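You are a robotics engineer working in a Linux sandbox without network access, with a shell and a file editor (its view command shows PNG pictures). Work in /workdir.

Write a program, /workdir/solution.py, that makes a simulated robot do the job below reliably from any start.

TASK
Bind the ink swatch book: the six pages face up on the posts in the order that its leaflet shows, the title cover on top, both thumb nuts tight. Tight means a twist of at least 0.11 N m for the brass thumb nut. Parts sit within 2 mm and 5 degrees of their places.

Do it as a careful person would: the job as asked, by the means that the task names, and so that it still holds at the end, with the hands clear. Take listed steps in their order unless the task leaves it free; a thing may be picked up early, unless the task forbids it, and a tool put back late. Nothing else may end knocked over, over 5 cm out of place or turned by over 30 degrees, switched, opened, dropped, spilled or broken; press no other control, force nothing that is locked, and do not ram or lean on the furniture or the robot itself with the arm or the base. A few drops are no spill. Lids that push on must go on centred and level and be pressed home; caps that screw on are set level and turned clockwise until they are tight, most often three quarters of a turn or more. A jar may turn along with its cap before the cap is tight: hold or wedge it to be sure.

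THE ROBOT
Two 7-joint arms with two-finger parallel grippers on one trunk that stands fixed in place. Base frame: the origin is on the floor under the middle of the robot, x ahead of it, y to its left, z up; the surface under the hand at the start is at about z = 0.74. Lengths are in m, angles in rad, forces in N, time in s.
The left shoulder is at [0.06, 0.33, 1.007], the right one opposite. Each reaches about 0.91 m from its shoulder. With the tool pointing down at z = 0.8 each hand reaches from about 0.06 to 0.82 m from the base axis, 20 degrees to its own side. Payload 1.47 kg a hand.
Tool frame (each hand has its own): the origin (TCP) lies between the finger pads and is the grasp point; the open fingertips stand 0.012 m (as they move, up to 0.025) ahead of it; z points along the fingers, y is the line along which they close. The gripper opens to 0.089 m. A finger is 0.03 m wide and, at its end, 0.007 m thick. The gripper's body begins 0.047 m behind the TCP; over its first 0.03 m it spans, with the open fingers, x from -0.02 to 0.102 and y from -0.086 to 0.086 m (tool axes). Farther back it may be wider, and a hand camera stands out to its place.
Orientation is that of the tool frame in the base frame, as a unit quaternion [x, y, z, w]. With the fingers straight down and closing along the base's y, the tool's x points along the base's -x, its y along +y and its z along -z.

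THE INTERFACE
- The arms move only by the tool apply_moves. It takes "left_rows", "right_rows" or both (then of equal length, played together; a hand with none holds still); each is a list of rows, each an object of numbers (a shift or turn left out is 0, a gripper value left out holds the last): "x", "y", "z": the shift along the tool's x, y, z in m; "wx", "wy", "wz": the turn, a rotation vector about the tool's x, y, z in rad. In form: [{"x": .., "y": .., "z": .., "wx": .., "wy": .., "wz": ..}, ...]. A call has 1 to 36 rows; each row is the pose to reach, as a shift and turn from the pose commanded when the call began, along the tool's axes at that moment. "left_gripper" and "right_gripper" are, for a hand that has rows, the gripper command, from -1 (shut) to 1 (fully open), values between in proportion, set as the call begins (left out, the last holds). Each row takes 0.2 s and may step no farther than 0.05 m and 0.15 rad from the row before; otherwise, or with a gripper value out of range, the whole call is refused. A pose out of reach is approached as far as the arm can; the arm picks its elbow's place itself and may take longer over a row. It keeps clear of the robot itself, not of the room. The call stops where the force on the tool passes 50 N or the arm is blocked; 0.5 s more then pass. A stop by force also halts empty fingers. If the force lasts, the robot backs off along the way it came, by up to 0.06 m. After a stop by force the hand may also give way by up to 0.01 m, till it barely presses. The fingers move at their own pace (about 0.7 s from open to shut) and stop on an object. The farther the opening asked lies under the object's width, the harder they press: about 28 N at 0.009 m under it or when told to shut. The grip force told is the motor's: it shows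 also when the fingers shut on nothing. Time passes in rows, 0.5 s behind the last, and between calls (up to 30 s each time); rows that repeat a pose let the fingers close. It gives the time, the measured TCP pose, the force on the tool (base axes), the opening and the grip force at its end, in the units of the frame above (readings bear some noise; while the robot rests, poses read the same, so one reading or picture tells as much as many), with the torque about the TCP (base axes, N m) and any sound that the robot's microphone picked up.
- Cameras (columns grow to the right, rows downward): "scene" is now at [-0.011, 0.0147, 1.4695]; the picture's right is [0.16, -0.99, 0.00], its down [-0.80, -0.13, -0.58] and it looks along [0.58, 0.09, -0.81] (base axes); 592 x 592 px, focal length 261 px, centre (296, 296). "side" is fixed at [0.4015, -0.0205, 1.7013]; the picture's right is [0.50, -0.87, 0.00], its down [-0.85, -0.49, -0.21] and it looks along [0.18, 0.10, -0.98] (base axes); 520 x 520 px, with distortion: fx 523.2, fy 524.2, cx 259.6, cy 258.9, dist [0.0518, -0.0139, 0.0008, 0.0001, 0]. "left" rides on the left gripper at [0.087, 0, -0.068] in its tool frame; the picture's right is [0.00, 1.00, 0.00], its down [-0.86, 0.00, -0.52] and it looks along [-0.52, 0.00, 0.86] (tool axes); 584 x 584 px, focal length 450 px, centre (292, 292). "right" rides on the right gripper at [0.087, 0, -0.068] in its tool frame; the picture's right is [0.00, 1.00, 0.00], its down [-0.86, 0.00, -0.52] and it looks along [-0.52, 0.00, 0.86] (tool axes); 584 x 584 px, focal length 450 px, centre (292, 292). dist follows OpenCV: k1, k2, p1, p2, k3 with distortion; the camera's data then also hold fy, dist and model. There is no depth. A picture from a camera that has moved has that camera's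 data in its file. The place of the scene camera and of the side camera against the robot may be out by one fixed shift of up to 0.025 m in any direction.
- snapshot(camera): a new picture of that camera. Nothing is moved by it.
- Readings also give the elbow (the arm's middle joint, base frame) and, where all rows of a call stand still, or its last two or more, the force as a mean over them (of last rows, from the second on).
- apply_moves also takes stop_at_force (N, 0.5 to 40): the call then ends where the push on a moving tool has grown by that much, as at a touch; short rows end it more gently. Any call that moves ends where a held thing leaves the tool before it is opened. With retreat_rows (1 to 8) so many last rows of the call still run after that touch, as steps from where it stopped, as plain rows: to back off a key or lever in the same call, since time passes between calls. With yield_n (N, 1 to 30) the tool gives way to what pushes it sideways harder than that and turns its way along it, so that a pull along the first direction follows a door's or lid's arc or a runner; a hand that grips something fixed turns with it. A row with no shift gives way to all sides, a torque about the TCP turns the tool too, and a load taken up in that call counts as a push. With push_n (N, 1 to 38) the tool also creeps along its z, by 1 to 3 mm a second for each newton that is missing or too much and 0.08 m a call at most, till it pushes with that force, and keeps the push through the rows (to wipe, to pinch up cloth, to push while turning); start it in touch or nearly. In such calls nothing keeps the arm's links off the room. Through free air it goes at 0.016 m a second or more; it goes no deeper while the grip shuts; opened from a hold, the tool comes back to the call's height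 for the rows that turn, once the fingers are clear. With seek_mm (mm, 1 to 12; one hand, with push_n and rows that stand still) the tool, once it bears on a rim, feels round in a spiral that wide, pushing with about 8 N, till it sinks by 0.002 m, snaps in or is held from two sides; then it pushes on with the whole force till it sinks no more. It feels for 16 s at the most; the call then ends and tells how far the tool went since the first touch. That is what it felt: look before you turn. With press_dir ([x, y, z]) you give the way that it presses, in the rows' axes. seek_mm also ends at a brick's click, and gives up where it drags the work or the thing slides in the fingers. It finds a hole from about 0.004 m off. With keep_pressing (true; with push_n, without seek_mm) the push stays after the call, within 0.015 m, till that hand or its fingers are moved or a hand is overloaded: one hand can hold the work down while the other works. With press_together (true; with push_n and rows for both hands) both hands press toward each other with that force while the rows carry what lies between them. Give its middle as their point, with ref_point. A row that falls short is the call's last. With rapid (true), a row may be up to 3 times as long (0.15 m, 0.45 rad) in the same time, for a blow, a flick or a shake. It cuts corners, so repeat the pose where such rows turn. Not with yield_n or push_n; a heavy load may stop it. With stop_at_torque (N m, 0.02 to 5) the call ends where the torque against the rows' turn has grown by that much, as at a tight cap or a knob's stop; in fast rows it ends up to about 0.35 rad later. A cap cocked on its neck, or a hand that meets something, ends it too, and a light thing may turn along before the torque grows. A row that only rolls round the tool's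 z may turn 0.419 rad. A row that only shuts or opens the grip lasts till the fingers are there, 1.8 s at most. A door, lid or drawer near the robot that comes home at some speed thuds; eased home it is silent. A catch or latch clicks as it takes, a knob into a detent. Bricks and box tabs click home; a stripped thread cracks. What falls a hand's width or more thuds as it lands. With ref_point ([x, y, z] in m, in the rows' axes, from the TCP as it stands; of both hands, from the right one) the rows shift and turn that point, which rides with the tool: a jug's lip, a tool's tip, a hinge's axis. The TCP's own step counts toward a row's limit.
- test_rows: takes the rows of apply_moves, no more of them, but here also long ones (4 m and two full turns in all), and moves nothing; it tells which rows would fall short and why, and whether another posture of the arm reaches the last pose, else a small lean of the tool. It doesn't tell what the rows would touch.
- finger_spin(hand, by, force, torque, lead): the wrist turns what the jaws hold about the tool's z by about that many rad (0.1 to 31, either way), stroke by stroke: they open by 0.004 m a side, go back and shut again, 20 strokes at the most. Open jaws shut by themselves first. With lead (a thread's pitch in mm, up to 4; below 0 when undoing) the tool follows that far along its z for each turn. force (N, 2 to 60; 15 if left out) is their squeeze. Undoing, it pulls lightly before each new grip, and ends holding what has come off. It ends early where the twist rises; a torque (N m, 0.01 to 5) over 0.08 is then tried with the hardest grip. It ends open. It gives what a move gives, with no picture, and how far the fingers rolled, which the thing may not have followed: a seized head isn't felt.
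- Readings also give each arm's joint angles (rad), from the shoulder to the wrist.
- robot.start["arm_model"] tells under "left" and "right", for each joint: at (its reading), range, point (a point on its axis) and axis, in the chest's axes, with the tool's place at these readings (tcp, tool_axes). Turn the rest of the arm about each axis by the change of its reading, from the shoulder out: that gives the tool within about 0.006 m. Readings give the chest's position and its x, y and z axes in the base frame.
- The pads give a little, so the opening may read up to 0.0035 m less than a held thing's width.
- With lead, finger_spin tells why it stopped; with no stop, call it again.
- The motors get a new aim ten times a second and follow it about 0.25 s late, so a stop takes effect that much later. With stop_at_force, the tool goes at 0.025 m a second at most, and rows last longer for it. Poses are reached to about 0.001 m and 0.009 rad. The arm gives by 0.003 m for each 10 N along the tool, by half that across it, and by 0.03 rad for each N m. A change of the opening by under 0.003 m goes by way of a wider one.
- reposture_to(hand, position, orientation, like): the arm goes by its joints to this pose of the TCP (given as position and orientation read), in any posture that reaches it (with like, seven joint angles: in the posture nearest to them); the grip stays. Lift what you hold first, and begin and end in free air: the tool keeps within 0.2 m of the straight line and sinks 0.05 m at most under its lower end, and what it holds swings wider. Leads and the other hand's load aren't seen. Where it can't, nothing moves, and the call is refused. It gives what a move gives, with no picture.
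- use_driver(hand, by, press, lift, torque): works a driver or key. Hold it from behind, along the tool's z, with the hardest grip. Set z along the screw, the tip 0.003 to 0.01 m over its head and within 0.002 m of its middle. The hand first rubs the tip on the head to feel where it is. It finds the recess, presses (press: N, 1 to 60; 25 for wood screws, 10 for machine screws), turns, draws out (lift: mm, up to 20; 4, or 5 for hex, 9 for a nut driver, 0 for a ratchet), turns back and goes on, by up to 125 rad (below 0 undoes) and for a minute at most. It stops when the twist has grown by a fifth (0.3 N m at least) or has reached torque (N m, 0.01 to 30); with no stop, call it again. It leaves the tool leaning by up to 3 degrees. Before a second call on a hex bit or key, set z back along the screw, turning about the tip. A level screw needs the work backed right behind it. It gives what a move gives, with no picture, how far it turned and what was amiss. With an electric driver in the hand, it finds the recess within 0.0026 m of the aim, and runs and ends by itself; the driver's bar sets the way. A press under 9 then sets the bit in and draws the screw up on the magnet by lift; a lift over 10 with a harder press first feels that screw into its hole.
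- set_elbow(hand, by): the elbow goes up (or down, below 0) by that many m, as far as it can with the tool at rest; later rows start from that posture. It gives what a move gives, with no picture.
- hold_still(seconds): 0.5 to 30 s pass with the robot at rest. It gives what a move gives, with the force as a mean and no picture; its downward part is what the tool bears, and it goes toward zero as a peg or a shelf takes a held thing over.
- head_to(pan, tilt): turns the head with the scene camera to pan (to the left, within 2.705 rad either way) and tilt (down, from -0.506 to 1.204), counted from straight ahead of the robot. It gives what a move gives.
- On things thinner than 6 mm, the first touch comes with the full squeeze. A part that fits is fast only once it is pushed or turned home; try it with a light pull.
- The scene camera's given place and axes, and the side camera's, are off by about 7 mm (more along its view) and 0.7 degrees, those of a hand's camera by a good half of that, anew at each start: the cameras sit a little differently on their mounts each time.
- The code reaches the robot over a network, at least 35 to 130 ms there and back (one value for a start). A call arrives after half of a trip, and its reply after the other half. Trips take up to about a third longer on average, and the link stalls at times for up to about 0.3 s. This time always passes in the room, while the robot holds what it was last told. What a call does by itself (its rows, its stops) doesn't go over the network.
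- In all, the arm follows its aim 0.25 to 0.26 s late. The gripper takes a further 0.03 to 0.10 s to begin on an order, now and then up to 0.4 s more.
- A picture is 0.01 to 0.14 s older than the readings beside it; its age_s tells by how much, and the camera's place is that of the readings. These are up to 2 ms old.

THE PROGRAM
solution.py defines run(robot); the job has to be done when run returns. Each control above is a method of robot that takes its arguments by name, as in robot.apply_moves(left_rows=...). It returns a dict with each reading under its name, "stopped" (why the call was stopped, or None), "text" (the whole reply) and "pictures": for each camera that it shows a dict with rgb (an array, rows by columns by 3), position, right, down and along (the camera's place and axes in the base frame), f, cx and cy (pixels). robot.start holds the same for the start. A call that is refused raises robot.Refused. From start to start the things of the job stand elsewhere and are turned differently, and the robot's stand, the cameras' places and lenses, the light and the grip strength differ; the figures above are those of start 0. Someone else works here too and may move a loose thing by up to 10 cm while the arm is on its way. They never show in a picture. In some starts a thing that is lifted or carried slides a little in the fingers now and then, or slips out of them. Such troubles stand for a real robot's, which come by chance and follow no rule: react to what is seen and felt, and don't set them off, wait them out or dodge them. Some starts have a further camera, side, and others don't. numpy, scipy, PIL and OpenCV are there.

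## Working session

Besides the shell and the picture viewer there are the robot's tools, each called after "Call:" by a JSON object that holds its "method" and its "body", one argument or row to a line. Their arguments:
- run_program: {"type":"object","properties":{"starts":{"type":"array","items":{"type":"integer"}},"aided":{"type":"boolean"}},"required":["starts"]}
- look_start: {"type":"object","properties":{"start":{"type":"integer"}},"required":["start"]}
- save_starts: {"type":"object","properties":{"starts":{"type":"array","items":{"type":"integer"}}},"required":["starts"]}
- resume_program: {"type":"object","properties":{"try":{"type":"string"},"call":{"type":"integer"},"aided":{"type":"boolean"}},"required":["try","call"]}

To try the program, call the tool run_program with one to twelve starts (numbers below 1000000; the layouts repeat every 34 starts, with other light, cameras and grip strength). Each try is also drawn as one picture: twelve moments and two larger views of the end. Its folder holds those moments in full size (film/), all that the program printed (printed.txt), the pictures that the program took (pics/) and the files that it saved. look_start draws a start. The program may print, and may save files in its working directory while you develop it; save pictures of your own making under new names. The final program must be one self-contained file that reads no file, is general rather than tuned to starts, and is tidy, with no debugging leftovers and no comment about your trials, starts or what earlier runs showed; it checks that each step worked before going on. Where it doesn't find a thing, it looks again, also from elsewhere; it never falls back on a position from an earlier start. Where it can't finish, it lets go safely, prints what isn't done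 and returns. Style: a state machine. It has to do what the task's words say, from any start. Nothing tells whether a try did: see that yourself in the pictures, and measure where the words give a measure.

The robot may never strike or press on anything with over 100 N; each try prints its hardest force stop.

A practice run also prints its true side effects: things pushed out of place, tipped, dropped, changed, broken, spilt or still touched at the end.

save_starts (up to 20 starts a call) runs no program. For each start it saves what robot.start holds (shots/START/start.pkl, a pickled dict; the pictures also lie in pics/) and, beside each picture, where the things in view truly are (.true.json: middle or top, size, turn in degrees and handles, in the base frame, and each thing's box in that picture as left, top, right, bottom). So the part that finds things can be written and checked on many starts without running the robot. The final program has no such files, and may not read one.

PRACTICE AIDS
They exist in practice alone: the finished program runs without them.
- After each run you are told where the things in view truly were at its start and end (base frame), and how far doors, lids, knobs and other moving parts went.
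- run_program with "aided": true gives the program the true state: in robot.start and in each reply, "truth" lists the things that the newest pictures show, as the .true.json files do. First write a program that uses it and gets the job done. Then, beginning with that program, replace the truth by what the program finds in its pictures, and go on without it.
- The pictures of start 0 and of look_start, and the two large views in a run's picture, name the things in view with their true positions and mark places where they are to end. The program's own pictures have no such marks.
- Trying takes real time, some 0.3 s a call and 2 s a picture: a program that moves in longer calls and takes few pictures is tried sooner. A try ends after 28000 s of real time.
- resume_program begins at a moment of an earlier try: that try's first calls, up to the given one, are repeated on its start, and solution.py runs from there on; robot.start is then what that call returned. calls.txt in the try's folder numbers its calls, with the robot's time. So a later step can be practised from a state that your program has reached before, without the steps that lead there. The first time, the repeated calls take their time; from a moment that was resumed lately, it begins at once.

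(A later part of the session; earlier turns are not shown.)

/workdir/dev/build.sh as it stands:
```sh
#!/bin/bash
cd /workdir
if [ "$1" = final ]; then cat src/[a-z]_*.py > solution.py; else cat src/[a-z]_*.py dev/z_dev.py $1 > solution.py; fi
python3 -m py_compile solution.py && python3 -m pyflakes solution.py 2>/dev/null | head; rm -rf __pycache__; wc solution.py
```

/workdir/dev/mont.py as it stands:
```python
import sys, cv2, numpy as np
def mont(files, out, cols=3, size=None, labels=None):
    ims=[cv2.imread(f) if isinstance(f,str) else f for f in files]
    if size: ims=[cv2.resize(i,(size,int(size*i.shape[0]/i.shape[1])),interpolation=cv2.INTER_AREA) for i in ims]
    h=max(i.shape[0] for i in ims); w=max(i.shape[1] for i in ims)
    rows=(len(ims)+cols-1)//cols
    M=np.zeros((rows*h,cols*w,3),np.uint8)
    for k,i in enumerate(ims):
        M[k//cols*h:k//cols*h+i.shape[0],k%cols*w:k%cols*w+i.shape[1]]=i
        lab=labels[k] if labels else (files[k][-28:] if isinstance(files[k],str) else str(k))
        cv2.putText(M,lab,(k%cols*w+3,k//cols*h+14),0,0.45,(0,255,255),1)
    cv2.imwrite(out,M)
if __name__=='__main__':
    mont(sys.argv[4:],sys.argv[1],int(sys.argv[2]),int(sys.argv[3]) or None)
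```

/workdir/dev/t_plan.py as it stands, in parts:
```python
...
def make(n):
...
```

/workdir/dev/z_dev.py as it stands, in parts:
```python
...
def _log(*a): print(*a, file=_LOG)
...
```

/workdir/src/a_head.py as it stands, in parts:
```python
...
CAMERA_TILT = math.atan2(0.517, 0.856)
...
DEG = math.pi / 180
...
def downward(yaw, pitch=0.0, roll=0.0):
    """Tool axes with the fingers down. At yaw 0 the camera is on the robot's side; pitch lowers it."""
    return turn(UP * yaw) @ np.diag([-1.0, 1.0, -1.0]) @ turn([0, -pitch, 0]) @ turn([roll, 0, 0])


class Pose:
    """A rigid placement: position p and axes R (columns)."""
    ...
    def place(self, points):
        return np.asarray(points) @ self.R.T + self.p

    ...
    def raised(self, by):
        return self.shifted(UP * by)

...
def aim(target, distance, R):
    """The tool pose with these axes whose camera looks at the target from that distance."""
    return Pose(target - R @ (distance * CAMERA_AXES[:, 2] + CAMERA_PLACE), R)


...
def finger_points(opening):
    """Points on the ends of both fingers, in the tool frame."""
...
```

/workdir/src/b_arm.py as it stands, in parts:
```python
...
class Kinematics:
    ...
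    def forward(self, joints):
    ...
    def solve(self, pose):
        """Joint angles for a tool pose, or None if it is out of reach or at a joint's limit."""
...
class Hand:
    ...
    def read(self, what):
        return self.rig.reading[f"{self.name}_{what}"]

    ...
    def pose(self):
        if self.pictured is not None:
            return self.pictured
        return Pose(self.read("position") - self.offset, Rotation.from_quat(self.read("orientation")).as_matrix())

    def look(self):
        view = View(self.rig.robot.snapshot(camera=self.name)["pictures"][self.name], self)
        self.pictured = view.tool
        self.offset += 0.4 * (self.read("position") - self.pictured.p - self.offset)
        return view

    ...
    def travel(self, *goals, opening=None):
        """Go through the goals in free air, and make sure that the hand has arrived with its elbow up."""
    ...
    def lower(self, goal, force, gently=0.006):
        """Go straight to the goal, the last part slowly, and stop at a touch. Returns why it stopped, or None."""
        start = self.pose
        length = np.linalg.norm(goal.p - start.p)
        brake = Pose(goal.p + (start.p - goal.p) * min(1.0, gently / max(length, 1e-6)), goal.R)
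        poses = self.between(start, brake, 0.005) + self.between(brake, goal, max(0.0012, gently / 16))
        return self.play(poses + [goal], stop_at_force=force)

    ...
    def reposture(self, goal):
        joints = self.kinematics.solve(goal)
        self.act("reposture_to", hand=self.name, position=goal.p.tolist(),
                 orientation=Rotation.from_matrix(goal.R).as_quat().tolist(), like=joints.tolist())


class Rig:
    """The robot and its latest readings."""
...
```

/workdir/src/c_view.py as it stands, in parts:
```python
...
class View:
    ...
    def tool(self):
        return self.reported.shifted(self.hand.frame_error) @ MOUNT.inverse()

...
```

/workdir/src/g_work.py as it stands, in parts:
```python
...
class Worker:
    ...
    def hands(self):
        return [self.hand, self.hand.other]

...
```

```bash
cd /workdir/dev; cat > t_lay.py <<'E'
from t_plan import *
for n in range(34):
    rig,sc=make(n); r=rig.reading
    print(n,sc.cover.pose.p[:2],'R',np.array(r['right_position']),'el',np.array(r['right_elbow']),np.array(r['right_joint angles'])[:4],'L',np.array(r['left_position']),np.array(r['left_elbow']))
print(rig.reading['arm_model']['right'])
E
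python3 t_lay.py; cat > ex8.py <<'E'
def run(robot):
    rig=Rig(robot); L,R=rig.hands
    for pan,tilt in ((-1.57,0.3),(-2.4,0.3),(-0.9,0.4),(1.57,0.3)):
        robot.head_to(pan=pan,tilt=tilt); robot.snapshot(camera='scene')
    L.reposture(Pose([0.42,0.25,0.9],downward(math.pi)))
    for o in (0.02,0.03,0.064):
      for pitch in ((0,-15,-30,-45,-60,-70,15,30) if o==0.03 else (0,-45,15) if o==0.02 else (0,-20)):
        Rr=downward(math.pi*0.75,pitch*DEG); low=-(finger_points(o)@Rr[2]).min()
        P=Pose([0.42,0.25,0.74+low],Rr)
        L.travel(L.pose.raised(0.02),P.raised(0.03),P.raised(0.008),opening=o)
        s=L.lower(P.raised(-0.008),2.5,0.016); f=L.read('ft_force'); v=L.look()
        _log('TOUCH',o,L.opening,pitch,'model low - table %.1f'%((v.tool.place(finger_points(round(L.opening,4)))[:,2].min()-0.74)*1e3),f,bool(s))
E
cd ..; dev/build.sh dev/ex8.py
```

```text
0 [0.6  0.07] R [ 0.43 -0.16  1.06] el [ 0.09 -0.42  1.29] [ 1.49 -0.41 -0.87  2.  ] L [0.58 0.28 1.  ] [0.17 0.39 1.28]
1 [0.6  0.02] R [ 0.44 -0.29  1.03] el [ 0.04 -0.45  1.28] [ 1.13 -0.54 -0.82  2.17] L [0.43 0.17 1.07] [0.05 0.36 1.3 ]
2 [0.6  0.07] R [ 0.37 -0.12  1.09] el [ 0.05 -0.39  1.3 ] [ 1.04 -0.38 -0.37  2.02] L [0.43 0.24 1.02] [0.07 0.45 1.28]
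3 [ 0.6  -0.03] R [ 0.44 -0.34  1.05] el [ 0.03 -0.22  1.28] [-0.99 -0.51  0.77  2.12] L [0.44 0.14 1.05] [0.06 0.34 1.3 ]
4 [0.6  0.02] R [ 0.41 -0.21  1.08] el [ 0.07 -0.46  1.27] [ 1.38 -0.58 -0.78  2.05] L [0.45 0.12 1.05] [0.07 0.33 1.3 ]
5 [ 0.6  -0.08] R [ 0.4  -0.24  1.1 ] el [ 0.06 -0.49  1.26] [ 1.34 -0.68 -0.73  2.07] L [0.4  0.54 1.06] [0.03 0.32 1.3 ]
6 [0.6  0.02] R [ 0.41 -0.22  1.09] el [ 0.07 -0.47  1.27] [ 1.38 -0.59 -0.77  2.04] L [0.44 0.13 1.  ] [0.07 0.33 1.3 ]
7 [0.7  0.02] R [ 0.39 -0.24  1.09] el [ 0.04 -0.47  1.27] [ 1.21 -0.63 -0.67  2.1 ] L [0.49 0.11 0.99] [0.11 0.3  1.3 ]
8 [ 0.6  -0.08] R [ 0.49 -0.36  1.02] el [ 0.09 -0.19  1.27] [-1.45 -0.53  1.15  2.05] L [0.46 0.05 0.99] [0.12 0.29 1.3 ]
9 [0.55 0.07] R [ 0.36 -0.15  1.08] el [ 0.03 -0.42  1.29] [ 1.03 -0.47 -0.38  2.11] L [0.39 0.24 1.04] [0.   0.4  1.29]
10 [0.6  0.07] R [ 0.42 -0.19  1.02] el [ 0.06 -0.4   1.3 ] [ 1.08 -0.37 -0.61  2.18] L [0.42 0.19 1.04] [0.04 0.37 1.3 ]
11 [0.55 0.02] R [ 0.58 -0.27  0.99] el [ 0.19 -0.46  1.24] [-1.05  0.64  1.49  1.75] L [0.44 0.13 0.99] [0.08 0.33 1.3 ]
12 [ 0.55 -0.03] R [ 0.4  -0.23  1.09] el [ 0.06 -0.48  1.27] [ 1.35 -0.65 -0.74  2.06] L [0.39 0.05 1.1 ] [0.07 0.32 1.31]
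13 [0.55 0.07] R [ 0.4  -0.22  1.07] el [ 0.02 -0.41  1.29] [ 0.87 -0.46 -0.45  2.12] L [0.42 0.19 1.07] [0.03 0.37 1.3 ]
14 [0.55 0.07] R [ 0.52 -0.22  1.  ] el [ 0.11 -0.32  1.3 ] [ 0.16 -0.02  0.07  1.97] L [0.43 0.17 1.06] [0.04 0.36 1.3 ]
15 [ 0.55 -0.03] R [ 0.48 -0.29  1.  ] el [ 0.08 -0.44  1.28] [ 1.31 -0.42 -1.06  2.12] L [0.39 0.04 1.09] [0.07 0.32 1.3 ]
16 [0.55 0.07] R [ 0.42 -0.19  1.08] el [ 0.05 -0.4   1.3 ] [ 1.03 -0.38 -0.54  2.04] L [0.43 0.17 1.06] [0.05 0.36 1.3 ]
17 [0.55 0.12] R [ 0.44 -0.16  1.07] el [ 0.06 -0.36  1.3 ] [ 0.92 -0.25 -0.42  1.99] L [0.38 0.27 1.1 ] [0.03 0.5  1.25]
18 [0.6  0.07] R [ 0.42 -0.2   1.03] el [ 0.04 -0.4   1.29] [ 0.95 -0.39 -0.51  2.2 ] L [0.37 0.13 1.09] [0.04 0.4  1.29]
19 [ 0.6  -0.08] R [ 0.5  -0.27  1.  ] el [ 0.1 -0.4  1.3] [ 1.36 -0.28 -1.11  2.07] L [0.46 0.06 1.01] [0.11 0.3  1.3 ]
20 [0.6  0.02] R [ 0.58 -0.33  0.99] el [ 0.17 -0.46  1.25] [-1.16  0.56  1.45  1.76] L [0.58 0.26 1.  ] [0.19 0.44 1.25]
21 [0.6  0.07] R [ 0.45 -0.1   1.02] el [ 0.08 -0.32  1.31] [ 0.51 -0.09  0.02  2.  ] L [0.4  0.24 1.09] [0.04 0.46 1.27]
22 [0.55 0.02] R [ 0.43 -0.18  1.04] el [ 0.08 -0.43  1.28] [ 1.43 -0.46 -0.86  2.12] L [0.41 0.21 1.03] [0.02 0.38 1.3 ]
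23 [0.65 0.07] R [ 0.37 -0.13  1.08] el [ 0.04 -0.4   1.3 ] [ 1.06 -0.41 -0.39  2.09] L [0.44 0.15 1.03] [0.06 0.35 1.31]
24 [0.6  0.02] R [ 0.43 -0.16  1.  ] el [ 0.09 -0.41  1.29] [ 1.45 -0.37 -0.91  2.17] L [0.44 0.14 0.99] [0.07 0.34 1.3 ]
25 [0.55 0.12] R [ 0.61 -0.27  0.99] el [ 0.19 -0.35  1.28] [-0.36  0.3   0.54  1.64] L [0.46 0.26 0.99] [0.09 0.47 1.26]
26 [ 0.55 -0.03] R [ 0.43 -0.32  1.06] el [ 0.03 -0.18  1.26] [-1.11 -0.65  0.85  2.11] L [0.45 0.11 1.03] [0.08 0.32 1.3 ]
27 [0.55 0.12] R [ 0.44 -0.13  1.04] el [ 0.08 -0.35  1.3 ] [ 0.97 -0.18 -0.45  1.99] L [0.44 0.27 1.06] [0.05 0.44 1.28]
28 [ 0.55 -0.03] R [ 0.39 -0.25  1.1 ] el [ 0.06 -0.49  1.26] [ 1.33 -0.71 -0.72  2.09] L [0.44 0.13 1.05] [0.08 0.35 1.31]
29 [0.7  0.07] R [ 0.42 -0.19  1.03] el [ 0.05 -0.4   1.29] [ 1.07 -0.38 -0.6   2.17] L [0.44 0.67 1.02] [0.13 0.39 1.29]
30 [0.6  0.07] R [ 0.44 -0.14  1.03] el [ 0.09 -0.39  1.3 ] [ 1.46 -0.3  -0.88  2.04] L [0.42 0.2  1.09] [0.03 0.37 1.3 ]
31 [0.55 0.07] R [ 0.43 -0.16  1.07] el [ 0.09 -0.42  1.29] [ 1.49 -0.41 -0.87  2.  ] L [0.44 0.15 1.03] [0.06 0.35 1.31]
32 [0.55 0.02] R [ 0.57 -0.28  1.01] el [ 0.19 -0.47  1.23] [ 2.04 -0.69 -1.56  1.73] L [0.42 0.18 1.03] [0.1  0.46 1.27]
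33 [ 0.6  -0.03] R [ 0.4  -0.23  1.07] el [ 0.06 -0.48  1.27] [ 1.34 -0.65 -0.76  2.14] L [0.43 0.17 1.03] [0.08 0.4  1.3 ]
{'at': [1.33849, -0.65136, -0.76428, 2.13995, -0.43441, 1.51041, -2.42688], 'range': [[-3.05433, 3.05433], [-2.02458, 2.05949], [-3.05433, 3.05433], [-0.05236, 3.15905], [-3.05433, 3.05433], [-1.65806, 3.10669], [-3.05433, 3.05433]], 'point': [[0.06, -0.33, 0.0], [0.06, -0.33, 0.0], [0.0191, -0.5029, 0.233], [0.0614, -0.4819, 0.256], [0.3441, -0.2796, 0.3056], [0.3441, -0.2796, 0.3056], [0.4016, -0.2298, 0.2087]], 'axis': [[0.0, 0.0, 1.0], [-0.9731, 0.2302, 0.0], [-0.1396, -0.59, 0.7952], [-0.5758, 0.7017, 0.4196], [0.7538, 0.6544, -0.06], [-0.6556, 0.7551, -0.0006], [0.0006, -0.0002, -1.0]], 'slides': [False, False, False, False, False, False, False], 'tcp': [0.4017, -0.2299, 0.0589], 'tool_axes': [[-1.0, -0.0002, -0.0006], [-0.0002, 1.0, -0.0002], [0.0006, -0.0002, -1.0]]}
 1922 10962 95349 solution.py
```

Call:
{"method": "run_program", "body": {
  "starts": [0],
  "aided": true
}}

```text
start 0: the program ran to its end; ended at 72 s after 48 calls; force stops 0; side effects: none; picture: runs/012_start0/film.png
truly, at the start (base frame, m): black swatch page middle [0.59, -0.13, 0.761], turned 3.0 degrees; purple swatch page middle [0.59, 0.185, 0.761], turned -2.0 degrees; blue swatch page middle [0.59, -0.215, 0.761], turned 178.0 degrees; teal swatch page middle [0.59, 0.355, 0.761], turned 1.0 degrees; green swatch page middle [0.59, 0.27, 0.761], turned -178.0 degrees; red swatch page middle [0.59, -0.045, 0.761], turned -3.0 degrees; title cover middle [0.71, 0.15, 0.761], turned -93.0 degrees; brass thumb nut middle [0.515, 0.103, 0.757], turned 52.0 degrees; brass thumb nut middle [0.716, -0.152, 0.757], turned 66.0 degrees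; post cover middle [0.6, 0.07, 0.767], turned -90.0 degrees; grey project board middle [0.635, 0.07, 0.75], turned -90.0 degrees
truly, at the end (base frame, m): black swatch page middle [0.59, -0.13, 0.761], turned 3.0 degrees; purple swatch page middle [0.59, 0.185, 0.761], turned -2.0 degrees; blue swatch page middle [0.59, -0.215, 0.761], turned 178.0 degrees; teal swatch page middle [0.59, 0.355, 0.761], turned 1.0 degrees; green swatch page middle [0.59, 0.27, 0.761], turned -178.0 degrees; red swatch page middle [0.59, -0.045, 0.761], turned -3.0 degrees; title cover middle [0.71, 0.15, 0.761], turned -93.0 degrees; brass thumb nut middle [0.515, 0.103, 0.757], turned 52.0 degrees; brass thumb nut middle [0.716, -0.152, 0.757], turned 66.0 degrees; post cover middle [0.6, 0.07, 0.767], turned -90.0 degrees; grey project board middle [0.635, 0.07, 0.75], turned -90.0 degrees
```

```bash
cd /workdir; grep TOUCH runs/012_start0/log.txt; ls runs/012_start0/pics | grep scene | grep png; python3 dev/mont.py dev/m1.png 2 0 $(ls runs/012_start0/pics/*scene.png | tail -4); cat $(ls runs/012_start0/pics/*scene.json | tail -4)
```

```text
TOUCH 0.02 0.0199 0 model low - table 0.2 [0.0, -0.9, 0.5] True
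TOUCH 0.02 0.0199 -45 model low - table 0.0 [-0.3, 0.2, 0.6] True
TOUCH 0.02 0.0199 15 model low - table 0.3 [-0.9, 0.5, 0.4] True
TOUCH 0.03 0.0295 0 model low - table 0.4 [-0.2, 0.2, 0.7] True
TOUCH 0.03 0.0295 -15 model low - table 0.4 [0.2, -0.2, 0.7] True
TOUCH 0.03 0.0295 -30 model low - table 0.1 [0.3, -0.9, 0.4] True
TOUCH 0.03 0.0295 -45 model low - table 0.3 [-0.2, -0.9, 0.7] True
TOUCH 0.03 0.0295 -60 model low - table 0.2 [-0.3, -0.3, -0.2] True
TOUCH 0.03 0.0295 -70 model low - table 0.8 [0.1, -0.1, 0.1] True
TOUCH 0.03 0.0295 15 model low - table 0.5 [-0.5, 0.0, 0.7] True
TOUCH 0.03 0.0295 30 model low - table 0.7 [0.3, 0.2, 0.8] True
TOUCH 0.064 0.0635 0 model low - table 0.4 [0.0, 0.4, -0.8] True
TOUCH 0.064 0.0635 -20 model low - table 0.0 [-1.0, -0.6, 0.6] True
000_scene.png
002_scene.png
004_scene.png
006_scene.png
008_scene.png
{"position": [-0.1018, -0.125, 1.5424], "right": [-1.0, -0.0015, 0.0], "down": [-0.0004, 0.2957, -0.9553], "along": [0.0014, -0.9553, -0.2957], "f": 260.8, "cx": 296.0, "cy": 296.0, "age_s": 0.014}{"position": [-0.1941, -0.0845, 1.5424], "right": [-0.6757, 0.7372, 0.0], "down": [0.218, 0.1998, -0.9553], "along": [-0.7042, -0.6455, -0.2957], "f": 260.8, "cx": 296.0, "cy": 296.0, "age_s": 0.03}{"position": [-0.0254, -0.0964, 1.5299], "right": [-0.7833, -0.6217, 0.0], "down": [-0.2425, 0.3055, -0.9208], "along": [0.5725, -0.7212, -0.39], "f": 260.8, "cx": 296.0, "cy": 296.0, "age_s": 0.038}{"position": [-0.1019, 0.1251, 1.5423], "right": [1.0, -0.0008, 0.0], "down": [-0.0002, -0.2963, -0.9551], "along": [0.0008, 0.9551, -0.2963], "f": 260.8, "cx": 296.0, "cy": 296.0, "age_s": 0.013}
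```

View /workdir/dev/m1.png

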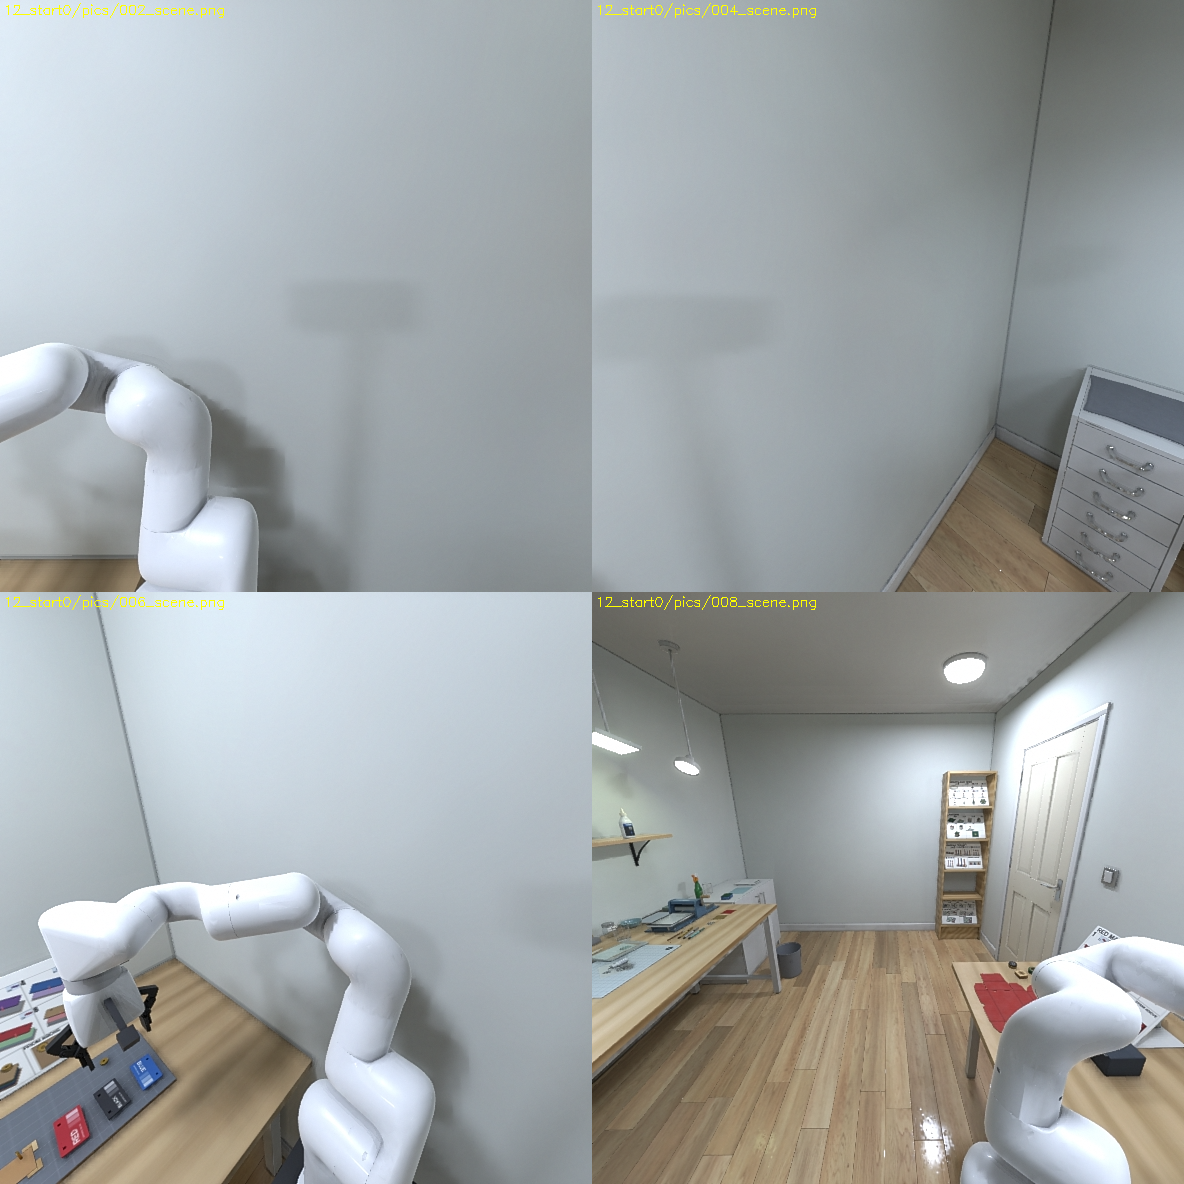

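```bash
cd /workdir/dev; cat > t_wall.py <<'E'
from t_plan import *
def outer(K,q):
    t,p,a=K.forward(q); ax=a[3]*np.sign(-a[3][1]) if False else -a[3]
    return min((p[3]+0.10*ax)[1]-0.05,(p[3]+0.10*ax+0.15*a[4])[1]-0.045, p[5][1]-0.08)
for n in range(34):
    rig,sc=make(n); r=rig.reading; K=rig.hands[1].kinematics; q0=np.array(r['right_joint angles']); wall=sc.cover.pose.p[1]-0.63
    out=[]
    for G in (Pose([0.3,-0.33,1.02],downward(math.pi)),aim(np.array([0.6,-0.22,0.74]),0.47,downward(math.pi,-CAMERA_TILT)),aim(np.array([0.6,-0.2,0.74]),0.47,downward(math.pi,-20*DEG)),aim(np.array([0.6,-0.15,0.74]),0.47,downward(math.pi,-18*DEG)),Pose([0.62,-0.15,1.02],downward(math.pi))):
        q1=K.solve(G); ys=np.array([outer(K,q0+(q1-q0)*t) for t in np.linspace(0,1,30)])-wall
        out.append('%4.0f/%4.0f'%(ys.min()*1e3,ys[-1]*1e3))
    print(n,'start %4.0f'%((outer(K,q0)-wall)*1e3),out)
E
python3 t_wall.py; grep -h "^over right" ../runs/009*/printed.txt ../runs/010*/printed.txt
```

```text
0 start   15 [' -20/  80', '  15/  76', '  15/ 104', '  15/ 124', '  15/ 134']
1 start   20 ['  18/ 130', '  20/ 126', '  20/ 154', '  20/ 174', '  20/ 184']
2 start   41 ['  14/  80', '  41/  76', '  41/ 104', '  41/ 124', '  41/ 134']
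3 start  255 [' 180/ 180', ' 176/ 176', ' 189/ 204', ' 189/ 224', ' 183/ 234']
4 start   26 ['  14/ 130', '  26/ 127', '  26/ 154', '  26/ 174', '  26/ 184']
5 start  104 ['  99/ 230', ' 104/ 226', ' 104/ 254', ' 104/ 274', ' 104/ 284']
6 start   22 ['  11/ 130', '  22/ 126', '  22/ 154', '  22/ 174', '  22/ 184']
7 start   14 ['  11/ 130', '  14/ 126', '  14/ 154', '  14/ 174', '  14/ 184']
8 start  306 [' 230/ 230', ' 226/ 226', ' 239/ 254', ' 238/ 274', ' 229/ 284']
9 start   18 ['   4/  80', '  18/  76', '  18/ 104', '  18/ 124', '  18/ 134']
10 start   23 ['   2/  80', '  23/  76', '  23/ 104', '  23/ 124', '  23/ 134']
11 start   28 ['  28/ 130', '  28/ 126', '  28/ 154', '  28/ 174', '  28/ 184']
12 start   61 ['  54/ 180', '  61/ 176', '  61/ 204', '  61/ 224', '  61/ 234']
13 start   11 ['   6/  80', '  11/  76', '  11/ 104', '  11/ 124', '  11/ 134']
14 start   93 ['  75/  80', '  76/  76', '  93/ 104', '  93/ 124', '  93/ 134']
15 start   85 ['  72/ 180', '  85/ 176', '  85/ 204', '  85/ 224', '  85/ 234']
16 start   25 ['   6/  80', '  25/  76', '  25/ 104', '  25/ 124', '  25/ 134']
17 start    9 [' -24/  30', '   9/  26', '   9/  54', '   9/  74', '   9/  84']
18 start   20 ['   8/  80', '  20/  76', '  20/ 104', '  20/ 124', '  20/ 134']
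19 start  169 [' 137/ 230', ' 169/ 226', ' 169/ 254', ' 169/ 274', ' 169/ 284']
20 start   21 ['  21/ 130', '  21/ 126', '  21/ 154', '  21/ 174', '  21/ 184']
21 start  106 ['  61/  80', '  76/  76', ' 104/ 104', ' 106/ 124', ' 106/ 134']
22 start   49 ['  25/ 130', '  49/ 126', '  49/ 154', '  49/ 174', '  49/ 184']
23 start   31 ['   9/  80', '  31/  76', '  31/ 104', '  31/ 124', '  31/ 134']
24 start   69 ['  33/ 130', '  69/ 126', '  69/ 154', '  69/ 174', '  69/ 184']
25 start   13 ['  13/  30', '  13/  26', '  13/  54', '  13/  74', '  13/  84']
26 start  294 [' 180/ 180', ' 176/ 176', ' 189/ 204', ' 190/ 224', ' 185/ 234']
27 start   27 [' -22/  30', '  20/  26', '  27/  54', '  27/  74', '  27/  84']
28 start   49 ['  46/ 180', '  49/ 176', '  49/ 204', '  49/ 224', '  49/ 234']
29 start   21 ['   3/  80', '  21/  77', '  21/ 104', '  21/ 124', '  21/ 134']
30 start   40 ['  -9/  80', '  39/  76', '  40/ 104', '  40/ 124', '  40/ 134']
31 start   16 [' -20/  80', '  16/  76', '  16/ 104', '  16/ 124', '  16/ 134']
32 start   20 [' -27/ 130', '  10/ 126', '  18/ 154', '  20/ 174', '  20/ 184']
33 start   58 ['  53/ 180', '  58/ 176', '  58/ 204', '  58/ 224', '  58/ 234']
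over right 8.0 [ 0.27 -0.27 -0.01  2.1  -0.19  0.79  0.36]
over right 8.0 [ 0.3  -0.27 -0.03  2.09 -0.2   0.8   0.36]
over right 8.2 [ 0.25 -0.27  0.01  2.09 -0.19  0.8   0.36]
over right 7.0 [ 0.26 -0.27 -0.    2.1  -0.2   0.8   0.37]
over right 8.1 [ 0.24 -0.27  0.02  2.1  -0.18  0.79  0.35]
over right 8.0 [ 0.29 -0.27 -0.03  2.1  -0.2   0.8   0.36]
over right 8.0 [ 0.25 -0.27  0.01  2.09 -0.18  0.8   0.35]
over right 7.8 [ 0.28 -0.27 -0.02  2.1  -0.2   0.8   0.36]
over right 7.8 [ 0.28 -0.27 -0.02  2.1  -0.19  0.8   0.36]
over right 8.4 [ 0.27 -0.27 -0.    2.09 -0.19  0.8   0.36]
over right 8.0 [ 0.26 -0.27 -0.    2.1  -0.19  0.79  0.36]
over right 8.1 [ 0.26 -0.27  0.    2.1  -0.18  0.79  0.35]
over right 8.3 [ 0.29 -0.27 -0.03  2.1  -0.2   0.79  0.37]
over right 8.0 [ 0.29 -0.27 -0.02  2.1  -0.2   0.8   0.36]
```

```bash
cd /workdir; grep "^cmd" runs/008_start34/printed.txt; grep "snap .* cam-cmd" runs/007_start1/printed.txt runs/006_start1/printed.txt | cut -d: -f2 | head -40; sed -n 204,228p runs/011_start0/log.txt | cut -c1-220; grep -A3 "^CHECK_SHEET" runs/011_start0/log.txt | grep refit | cut -c1-200
```

```text
cmd [0, 0, 0] 1 0 cam [ 0.12  0.06 -0.28] read [ 0.6 -0.  -0.8] rot [-0.1  0.2 -0.7]
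cmd [0.0005, 0, 0] 1 0 cam [-0.11  0.01  0.09] read [-0.1  0.  -0. ] rot [-0.  -0.1 -0. ]
cmd [0.001, 0, 0] 1 1 cam [ 1.19 -0.05  1.21] read [0.9 0.  0.8] rot [0.7 0.1 0.2]
cmd [0, 0.001, 0] 1 0 cam [ 0.3   0.92 -0.12] read [ 0.3  1.  -0.1] rot [-0.6 -0.1  0.1]
cmd [0, -0.002, 0] 1 0 cam [-0.48 -2.38 -0.26] read [-0.4  -2.5  -0.09] rot [ 0.2  0.4 -0.4]
cmd [0, 0, 0.005] 1 0 cam [0.23 0.15 5.32] read [0.09 0.31 5.7 ] rot [-0.4 -0.9  0. ]
cmd [0, 0, 0.01] 5 0 cam [0.02 0.07 9.62] read [0.2  0.22 9.3 ] rot [0.2 0.2 0.3]
cmd [0, 0, 0.01] 1 0 cam [ 0.61 -0.19  9.83] read [ 0.7  -0.48  9.9 ] rot [ 0.2  0.3 -0.1]
cmd [0, 0, 0] 1 0 cam [-0.2   0.11  0.09] read [-0.2  0.1  0.2] rot [-0.  -0.1 -0. ]
cmd [0, 0, 0.01] 10 0 cam [0.07 0.03 9.09] read [-0.11 -0.08  9.  ] rot [-0.4 -0.2  0.1]
cmd [0, 0, -0.01] 1 3 cam [ 0.44 -0.83 -9.18] read [ 0.4  -0.62 -9.2 ] rot [ 0.3  0.4 -0. ]
   snap 2 cam-cmd [-0.6 -2.2  0.1] [0.8 3.6 6.2] read-cam [0.3 1.  0.7]
   snap 3 cam-cmd [ 0.7 -0.4  2.4] [ 4.4 -6.2 -1.4] read-cam [0.5 1.2 0.8]
   snap 4 cam-cmd [ 1.3 -0.9 -1.6] [-2.9 -2.1 -6.3] read-cam [0.1 1.3 0.7]
   snap 5 cam-cmd [ -0.2 -35.2   5. ] [-2.3 -2.1 -7.1] read-cam [0.4 1.2 0.9]
   snap 6 cam-cmd [-0.2 -1.4 -0.3] [-3.7  0.1 -2.6] read-cam [ 0.1  0.2 -0.2]
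   snap 7 cam-cmd [0.3 0.  0.1] [-3.7  0.3 -2.1] read-cam [-0.2 -0.  -0.3]
   snap 8 cam-cmd [ 1.7  1.2 -1. ] [ 1.4 -0.1 -1.7] read-cam [-0.4 -0.4 -0.4]
   snap 9 cam-cmd [0.7 0.7 0.3] [-0.8 -0.6 -3.5] read-cam [-0.7 -0.  -0.3]
   snap 10 cam-cmd [ 0.1 -1.4 -0.1] [-1.3  0.5 -0.6] read-cam [-0.2  0.5 -0.4]
   snap 11 cam-cmd [ 0.3 -0.4  0.1] [-1.   0.8 -1. ] read-cam [-0.5  0.4 -0.3]
   snap 12 cam-cmd [-0.2  0.2 -0.1] [-1.3 -4.4 -4.7] read-cam [-0.3  0.8 -0.2]
   snap 13 cam-cmd [-0.5  0.6 -1.6] [-1.  -4.1 -4.7] read-cam [-0.1  0.6 -0.3]
   snap 14 cam-cmd [ -0.4 -35.2   4. ] [-1.9 -5.9 -3.8] read-cam [0.6 0.8 0.6]
   snap 15 cam-cmd [ -0.5 -34.3   3.8] [-2.  -6.1 -3.3] read-cam [0.6 0.8 0.7]
   snap 16 cam-cmd [ 0.5 -0.5  0.5] [-0.  -0.5 -3.2] read-cam [0.5 0.8 0.7]
   snap 17 cam-cmd [-0.3 -0.5 -0.8] [-0.9  3.  -0.7] read-cam [0.5 0.7 0.9]
   snap 18 cam-cmd [ 0.1 -0.6 -1.4] [-1.2  3.5 -1.2] read-cam [0.1 0.5 1.2]
   snap 19 cam-cmd [ 1.4  2.9 -1.9] [ 3.  -2.4  4.9] read-cam [-0.8 -0.3  0. ]
   snap 20 cam-cmd [ 2.   3.5 -0.8] [ 2.3 -1.8  5.7] read-cam [-0.8 -0.4 -0.3]
   snap 21 cam-cmd [ 2.8  2.  -2. ] [3.  3.1 0.7] read-cam [-0.6 -0.3 -0.5]
   snap 22 cam-cmd [-0.8  0.8  0.1] [-4.4 -3.   1.5] read-cam [-0.6 -0.1 -0.2]
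   snap 1 cam-cmd [-0.2 -1.9  0.1] [ 1.2 -1.8 -0.5] read-cam [1.1 0.6 0.1]
   snap 2 cam-cmd [-0.  -0.5  0.1] [-1.9  1.2 -3.8] read-cam [0.2 0.5 1.1]
   snap 3 cam-cmd [ 0.4 -1.2 -0. ] [-1.5  0.1 -3.9] read-cam [-0.   0.3  0.6]
   snap 4 cam-cmd [ 1.1 -0.1 -0.1] [ 0.   3.  -0.9] read-cam [-0.2 -0.  -0.8]
   snap 5 cam-cmd [ 1.3 -0.2 -0.4] [ 2.  -2.2  1.9] read-cam [-0.8 -0.  -0.4]
   snap 6 cam-cmd [1.6 0.8 0. ] [ 1.4 -2.5  2.4] read-cam [-0.7  0.1 -0.4]
   snap 7 cam-cmd [-0.4 -1.4 -0.3] [-0.7 -2.5 -0.3] read-cam [0.2 0.7 0.6]
   snap 8 cam-cmd [-3.1  2.6 -0.8] [-0.8 -0.4  2.7] read-cam [ 3.1 -2.6  0.8]
   snap 9 cam-cmd [-1.  -1.7 -1.3] [-2.8  0.1 -8.5] read-cam [0.6 0.9 0.7]
   snap 10 cam-cmd [-0.2 -1.8 -1.5] [-1.1 -4.8 -6.1] read-cam [0.1 1.2 0.8]
   snap 11 cam-cmd [-1.4 -2.3 -1.5] [-0.9 -4.  -5.7] read-cam [0.5 1.  0.7]
   snap 12 cam-cmd [-0.9 -2.2  0.9] [-0.5 -1.8 -1.1] read-cam [-0.6  0.2 -0.4]
   snap 13 cam-cmd [-0.8 -1.3 -1.7] [ 0.8 -8.1 -0.6] read-cam [-0.6 -0.1 -0.4]
   snap 14 cam-cmd [1.9 0.  0.9] [ 1.7  0.7 -0.9] read-cam [-0.7 -0.1 -0. ]
   snap 15 cam-cmd [1.5 1.3 0.5] [-3.4  2.2 -4.8] read-cam [-0.2  0.4 -0.2]
   snap 16 cam-cmd [ 0.3 -0.6  0.3] [ 0.2  3.4 -2.3] read-cam [-0.3  0.8 -0.4]
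   snap 17 cam-cmd [ 0.8 -0.6  0.1] [ 0.3  3.  -2.6] read-cam [-0.3  0.4 -0.6]
   snap 18 cam-cmd [-0.8 -0.1 -1.4] [-1.4 -2.7 -0.9] read-cam [0.7 0.7 0.9]
   snap 19 cam-cmd [-0.9 -1.  -1.5] [-1.4 -3.  -1.5] read-cam [0.6 0.8 0.9]
THREAD_SHEET blue t192 c105 real227
    c106 t196 apply_ r n15 [598.9  72.2 809.3] y-90 p0 r-2 o51.9 g28 F[ 0.7  0.4 -0.8] el[ 29.  -19.6 114.2]  
    c107 LOOK v35 r [599.4  71.7 809.5] y-90 p0 r-2
      refit_sheet 0.0s: blue [598.9  72.3 795.9] yaw-89.7 tilt0.6 s1.00/0.81 T[600.  72. 794.] yaw-90.0 tilt1
      see_held_sheet: grip [ 0.7 -0.1 13.6]
    c108 t197 apply_ r n2 [599.4  69.9 801.5] y-90 p-0 r-2 o51.9 g28 F[-0.4  0.1 -0.8] el[ 28.9 -19.8 114.1]  
    c109 LOOK v36 r [599.5  70.  801.6] y-90 p-0 r-2
      refit_sheet 0.0s: blue [599.   70.8 788. ] yaw-89.8 tilt0.3 s0.99/0.81 T[600.  70. 786.] yaw-90.0 tilt0
      see_held_sheet: grip [ 0.7 -0.1 13.6]
    c110 t201 apply_ r n17 [599.7  69.5 784. ] y-90 p-0 r-1 o51.9 g28 F[ 0.8 -0.4  0.4] el[ 29.1 -19.5 113.8] t_force=3.5 
    c111 t202 apply_ r n1 [599.7  69.4 783.9] y-90 p-0 r-1 o63.6 g0 F[ 0.5 -0.4 -0.3] el[ 29.1 -19.5 113.8] gripper=0.44 
    c112 t203 apply_ r n2 [598.9  69.5 819.8] y-90 p-0 r-1 o63.6 g0 F[ 0.1 -0.7  0.3] el[ 28.4 -19.9 115.1]  
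CHECK_SHEET blue t203 c112 real243
    c113 LOOK v37 r [599.2  69.3 819.5] y-90 p-0 r-1
      refit_sheet 0.0s: blue [599.4  71.1 763.3] yaw-90.2 tilt0.4 s0.93/1.00 T[600.  70. 761.] yaw-90.0 tilt0
PRESS_SHEET blue t203 c113 real244
    c114 t206 apply_ r n13 [613.4  70.6 817.5] y180 p0 r-0 o0.1 g23 F[ 0.2  0.  -0.2] el[ 27.4 -17.6 114.2] gripper=-1.0 
    c115 t209 apply_ r n12 [613.2  70.2 785.7] y180 p-0 r0 o0.1 g22 F[-0.6 -0.8  1.8] el[ 27.7 -17.2 113.1] t_force=6 
    c116 t211 apply_ r n4 [612.8  71.6 881.5] y180 p-0 r0 o0.1 g22 F[ 0.2  1.1 -0.4] el[ 26.6 -17.6 115.6]  
CHECK_SHEET blue t211 c116 real254
    c117 t214 apply_ r n11 [594.1  80.8 837.6] y110 p-10 r-0 o88.8 g0 F[-0.2  0.7 -0.5] el[ 24.4 -13.8 113.9] gripper=1.0 
    c118 LOOK v38 r [593.9  81.7 837.6] y110 p-10 r0
      refit_sheet 0.0s: blue [599.4  69.8 762.4] yaw-90.3 tilt0.3 s0.96/1.00 T[600.  70. 761.] yaw-90.0 tilt0
CHOOSE blue t214 c118 real257
PICK_SHEET teal t214 c118 real257
      refit_sheet 0.0s: black [599.3  70.  757.1] yaw-89.6 tilt0.5 s0.92/1.00 T[600.  70. 756.] yaw-90.0 tilt0
      refit_sheet 0.0s: purple [599.   70.3 759.4] yaw-90.4 tilt0.2 s0.85/1.00 T[600.  70. 759.] yaw-91.0 tilt0
      refit_sheet 0.0s: blue [599.4  71.1 763.3] yaw-90.2 tilt0.4 s0.93/1.00 T[600.  70. 761.] yaw-90.0 tilt0
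      refit_sheet 0.0s: blue [599.4  69.8 762.4] yaw-90.3 tilt0.3 s0.96/1.00 T[600.  70. 761.] yaw-90.0 tilt0
      refit_sheet 0.0s: teal [598.8  70.6 764.7] yaw-90.3 tilt0.2 s0.97/1.00 T[600.  71. 764.] yaw-90.0 tilt0
      refit_sheet 0.0s: green [598.9  71.1 767. ] yaw-90.1 tilt0.2 s0.98/1.00 T[600.  70. 766.] yaw-90.0 tilt0
      refit_sheet 0.0s: red [599.5  70.2 769.4] yaw-90.2 tilt0.3 s0.92/1.00 T[601.  71. 769.] yaw-90.0 tilt0
      refit_sheet 0.0s: title [599.9  69.6 772. ] yaw-89.5 tilt0.4 s0.84/1.00 T[601.  70. 771.] yaw-90.0 tilt0
```

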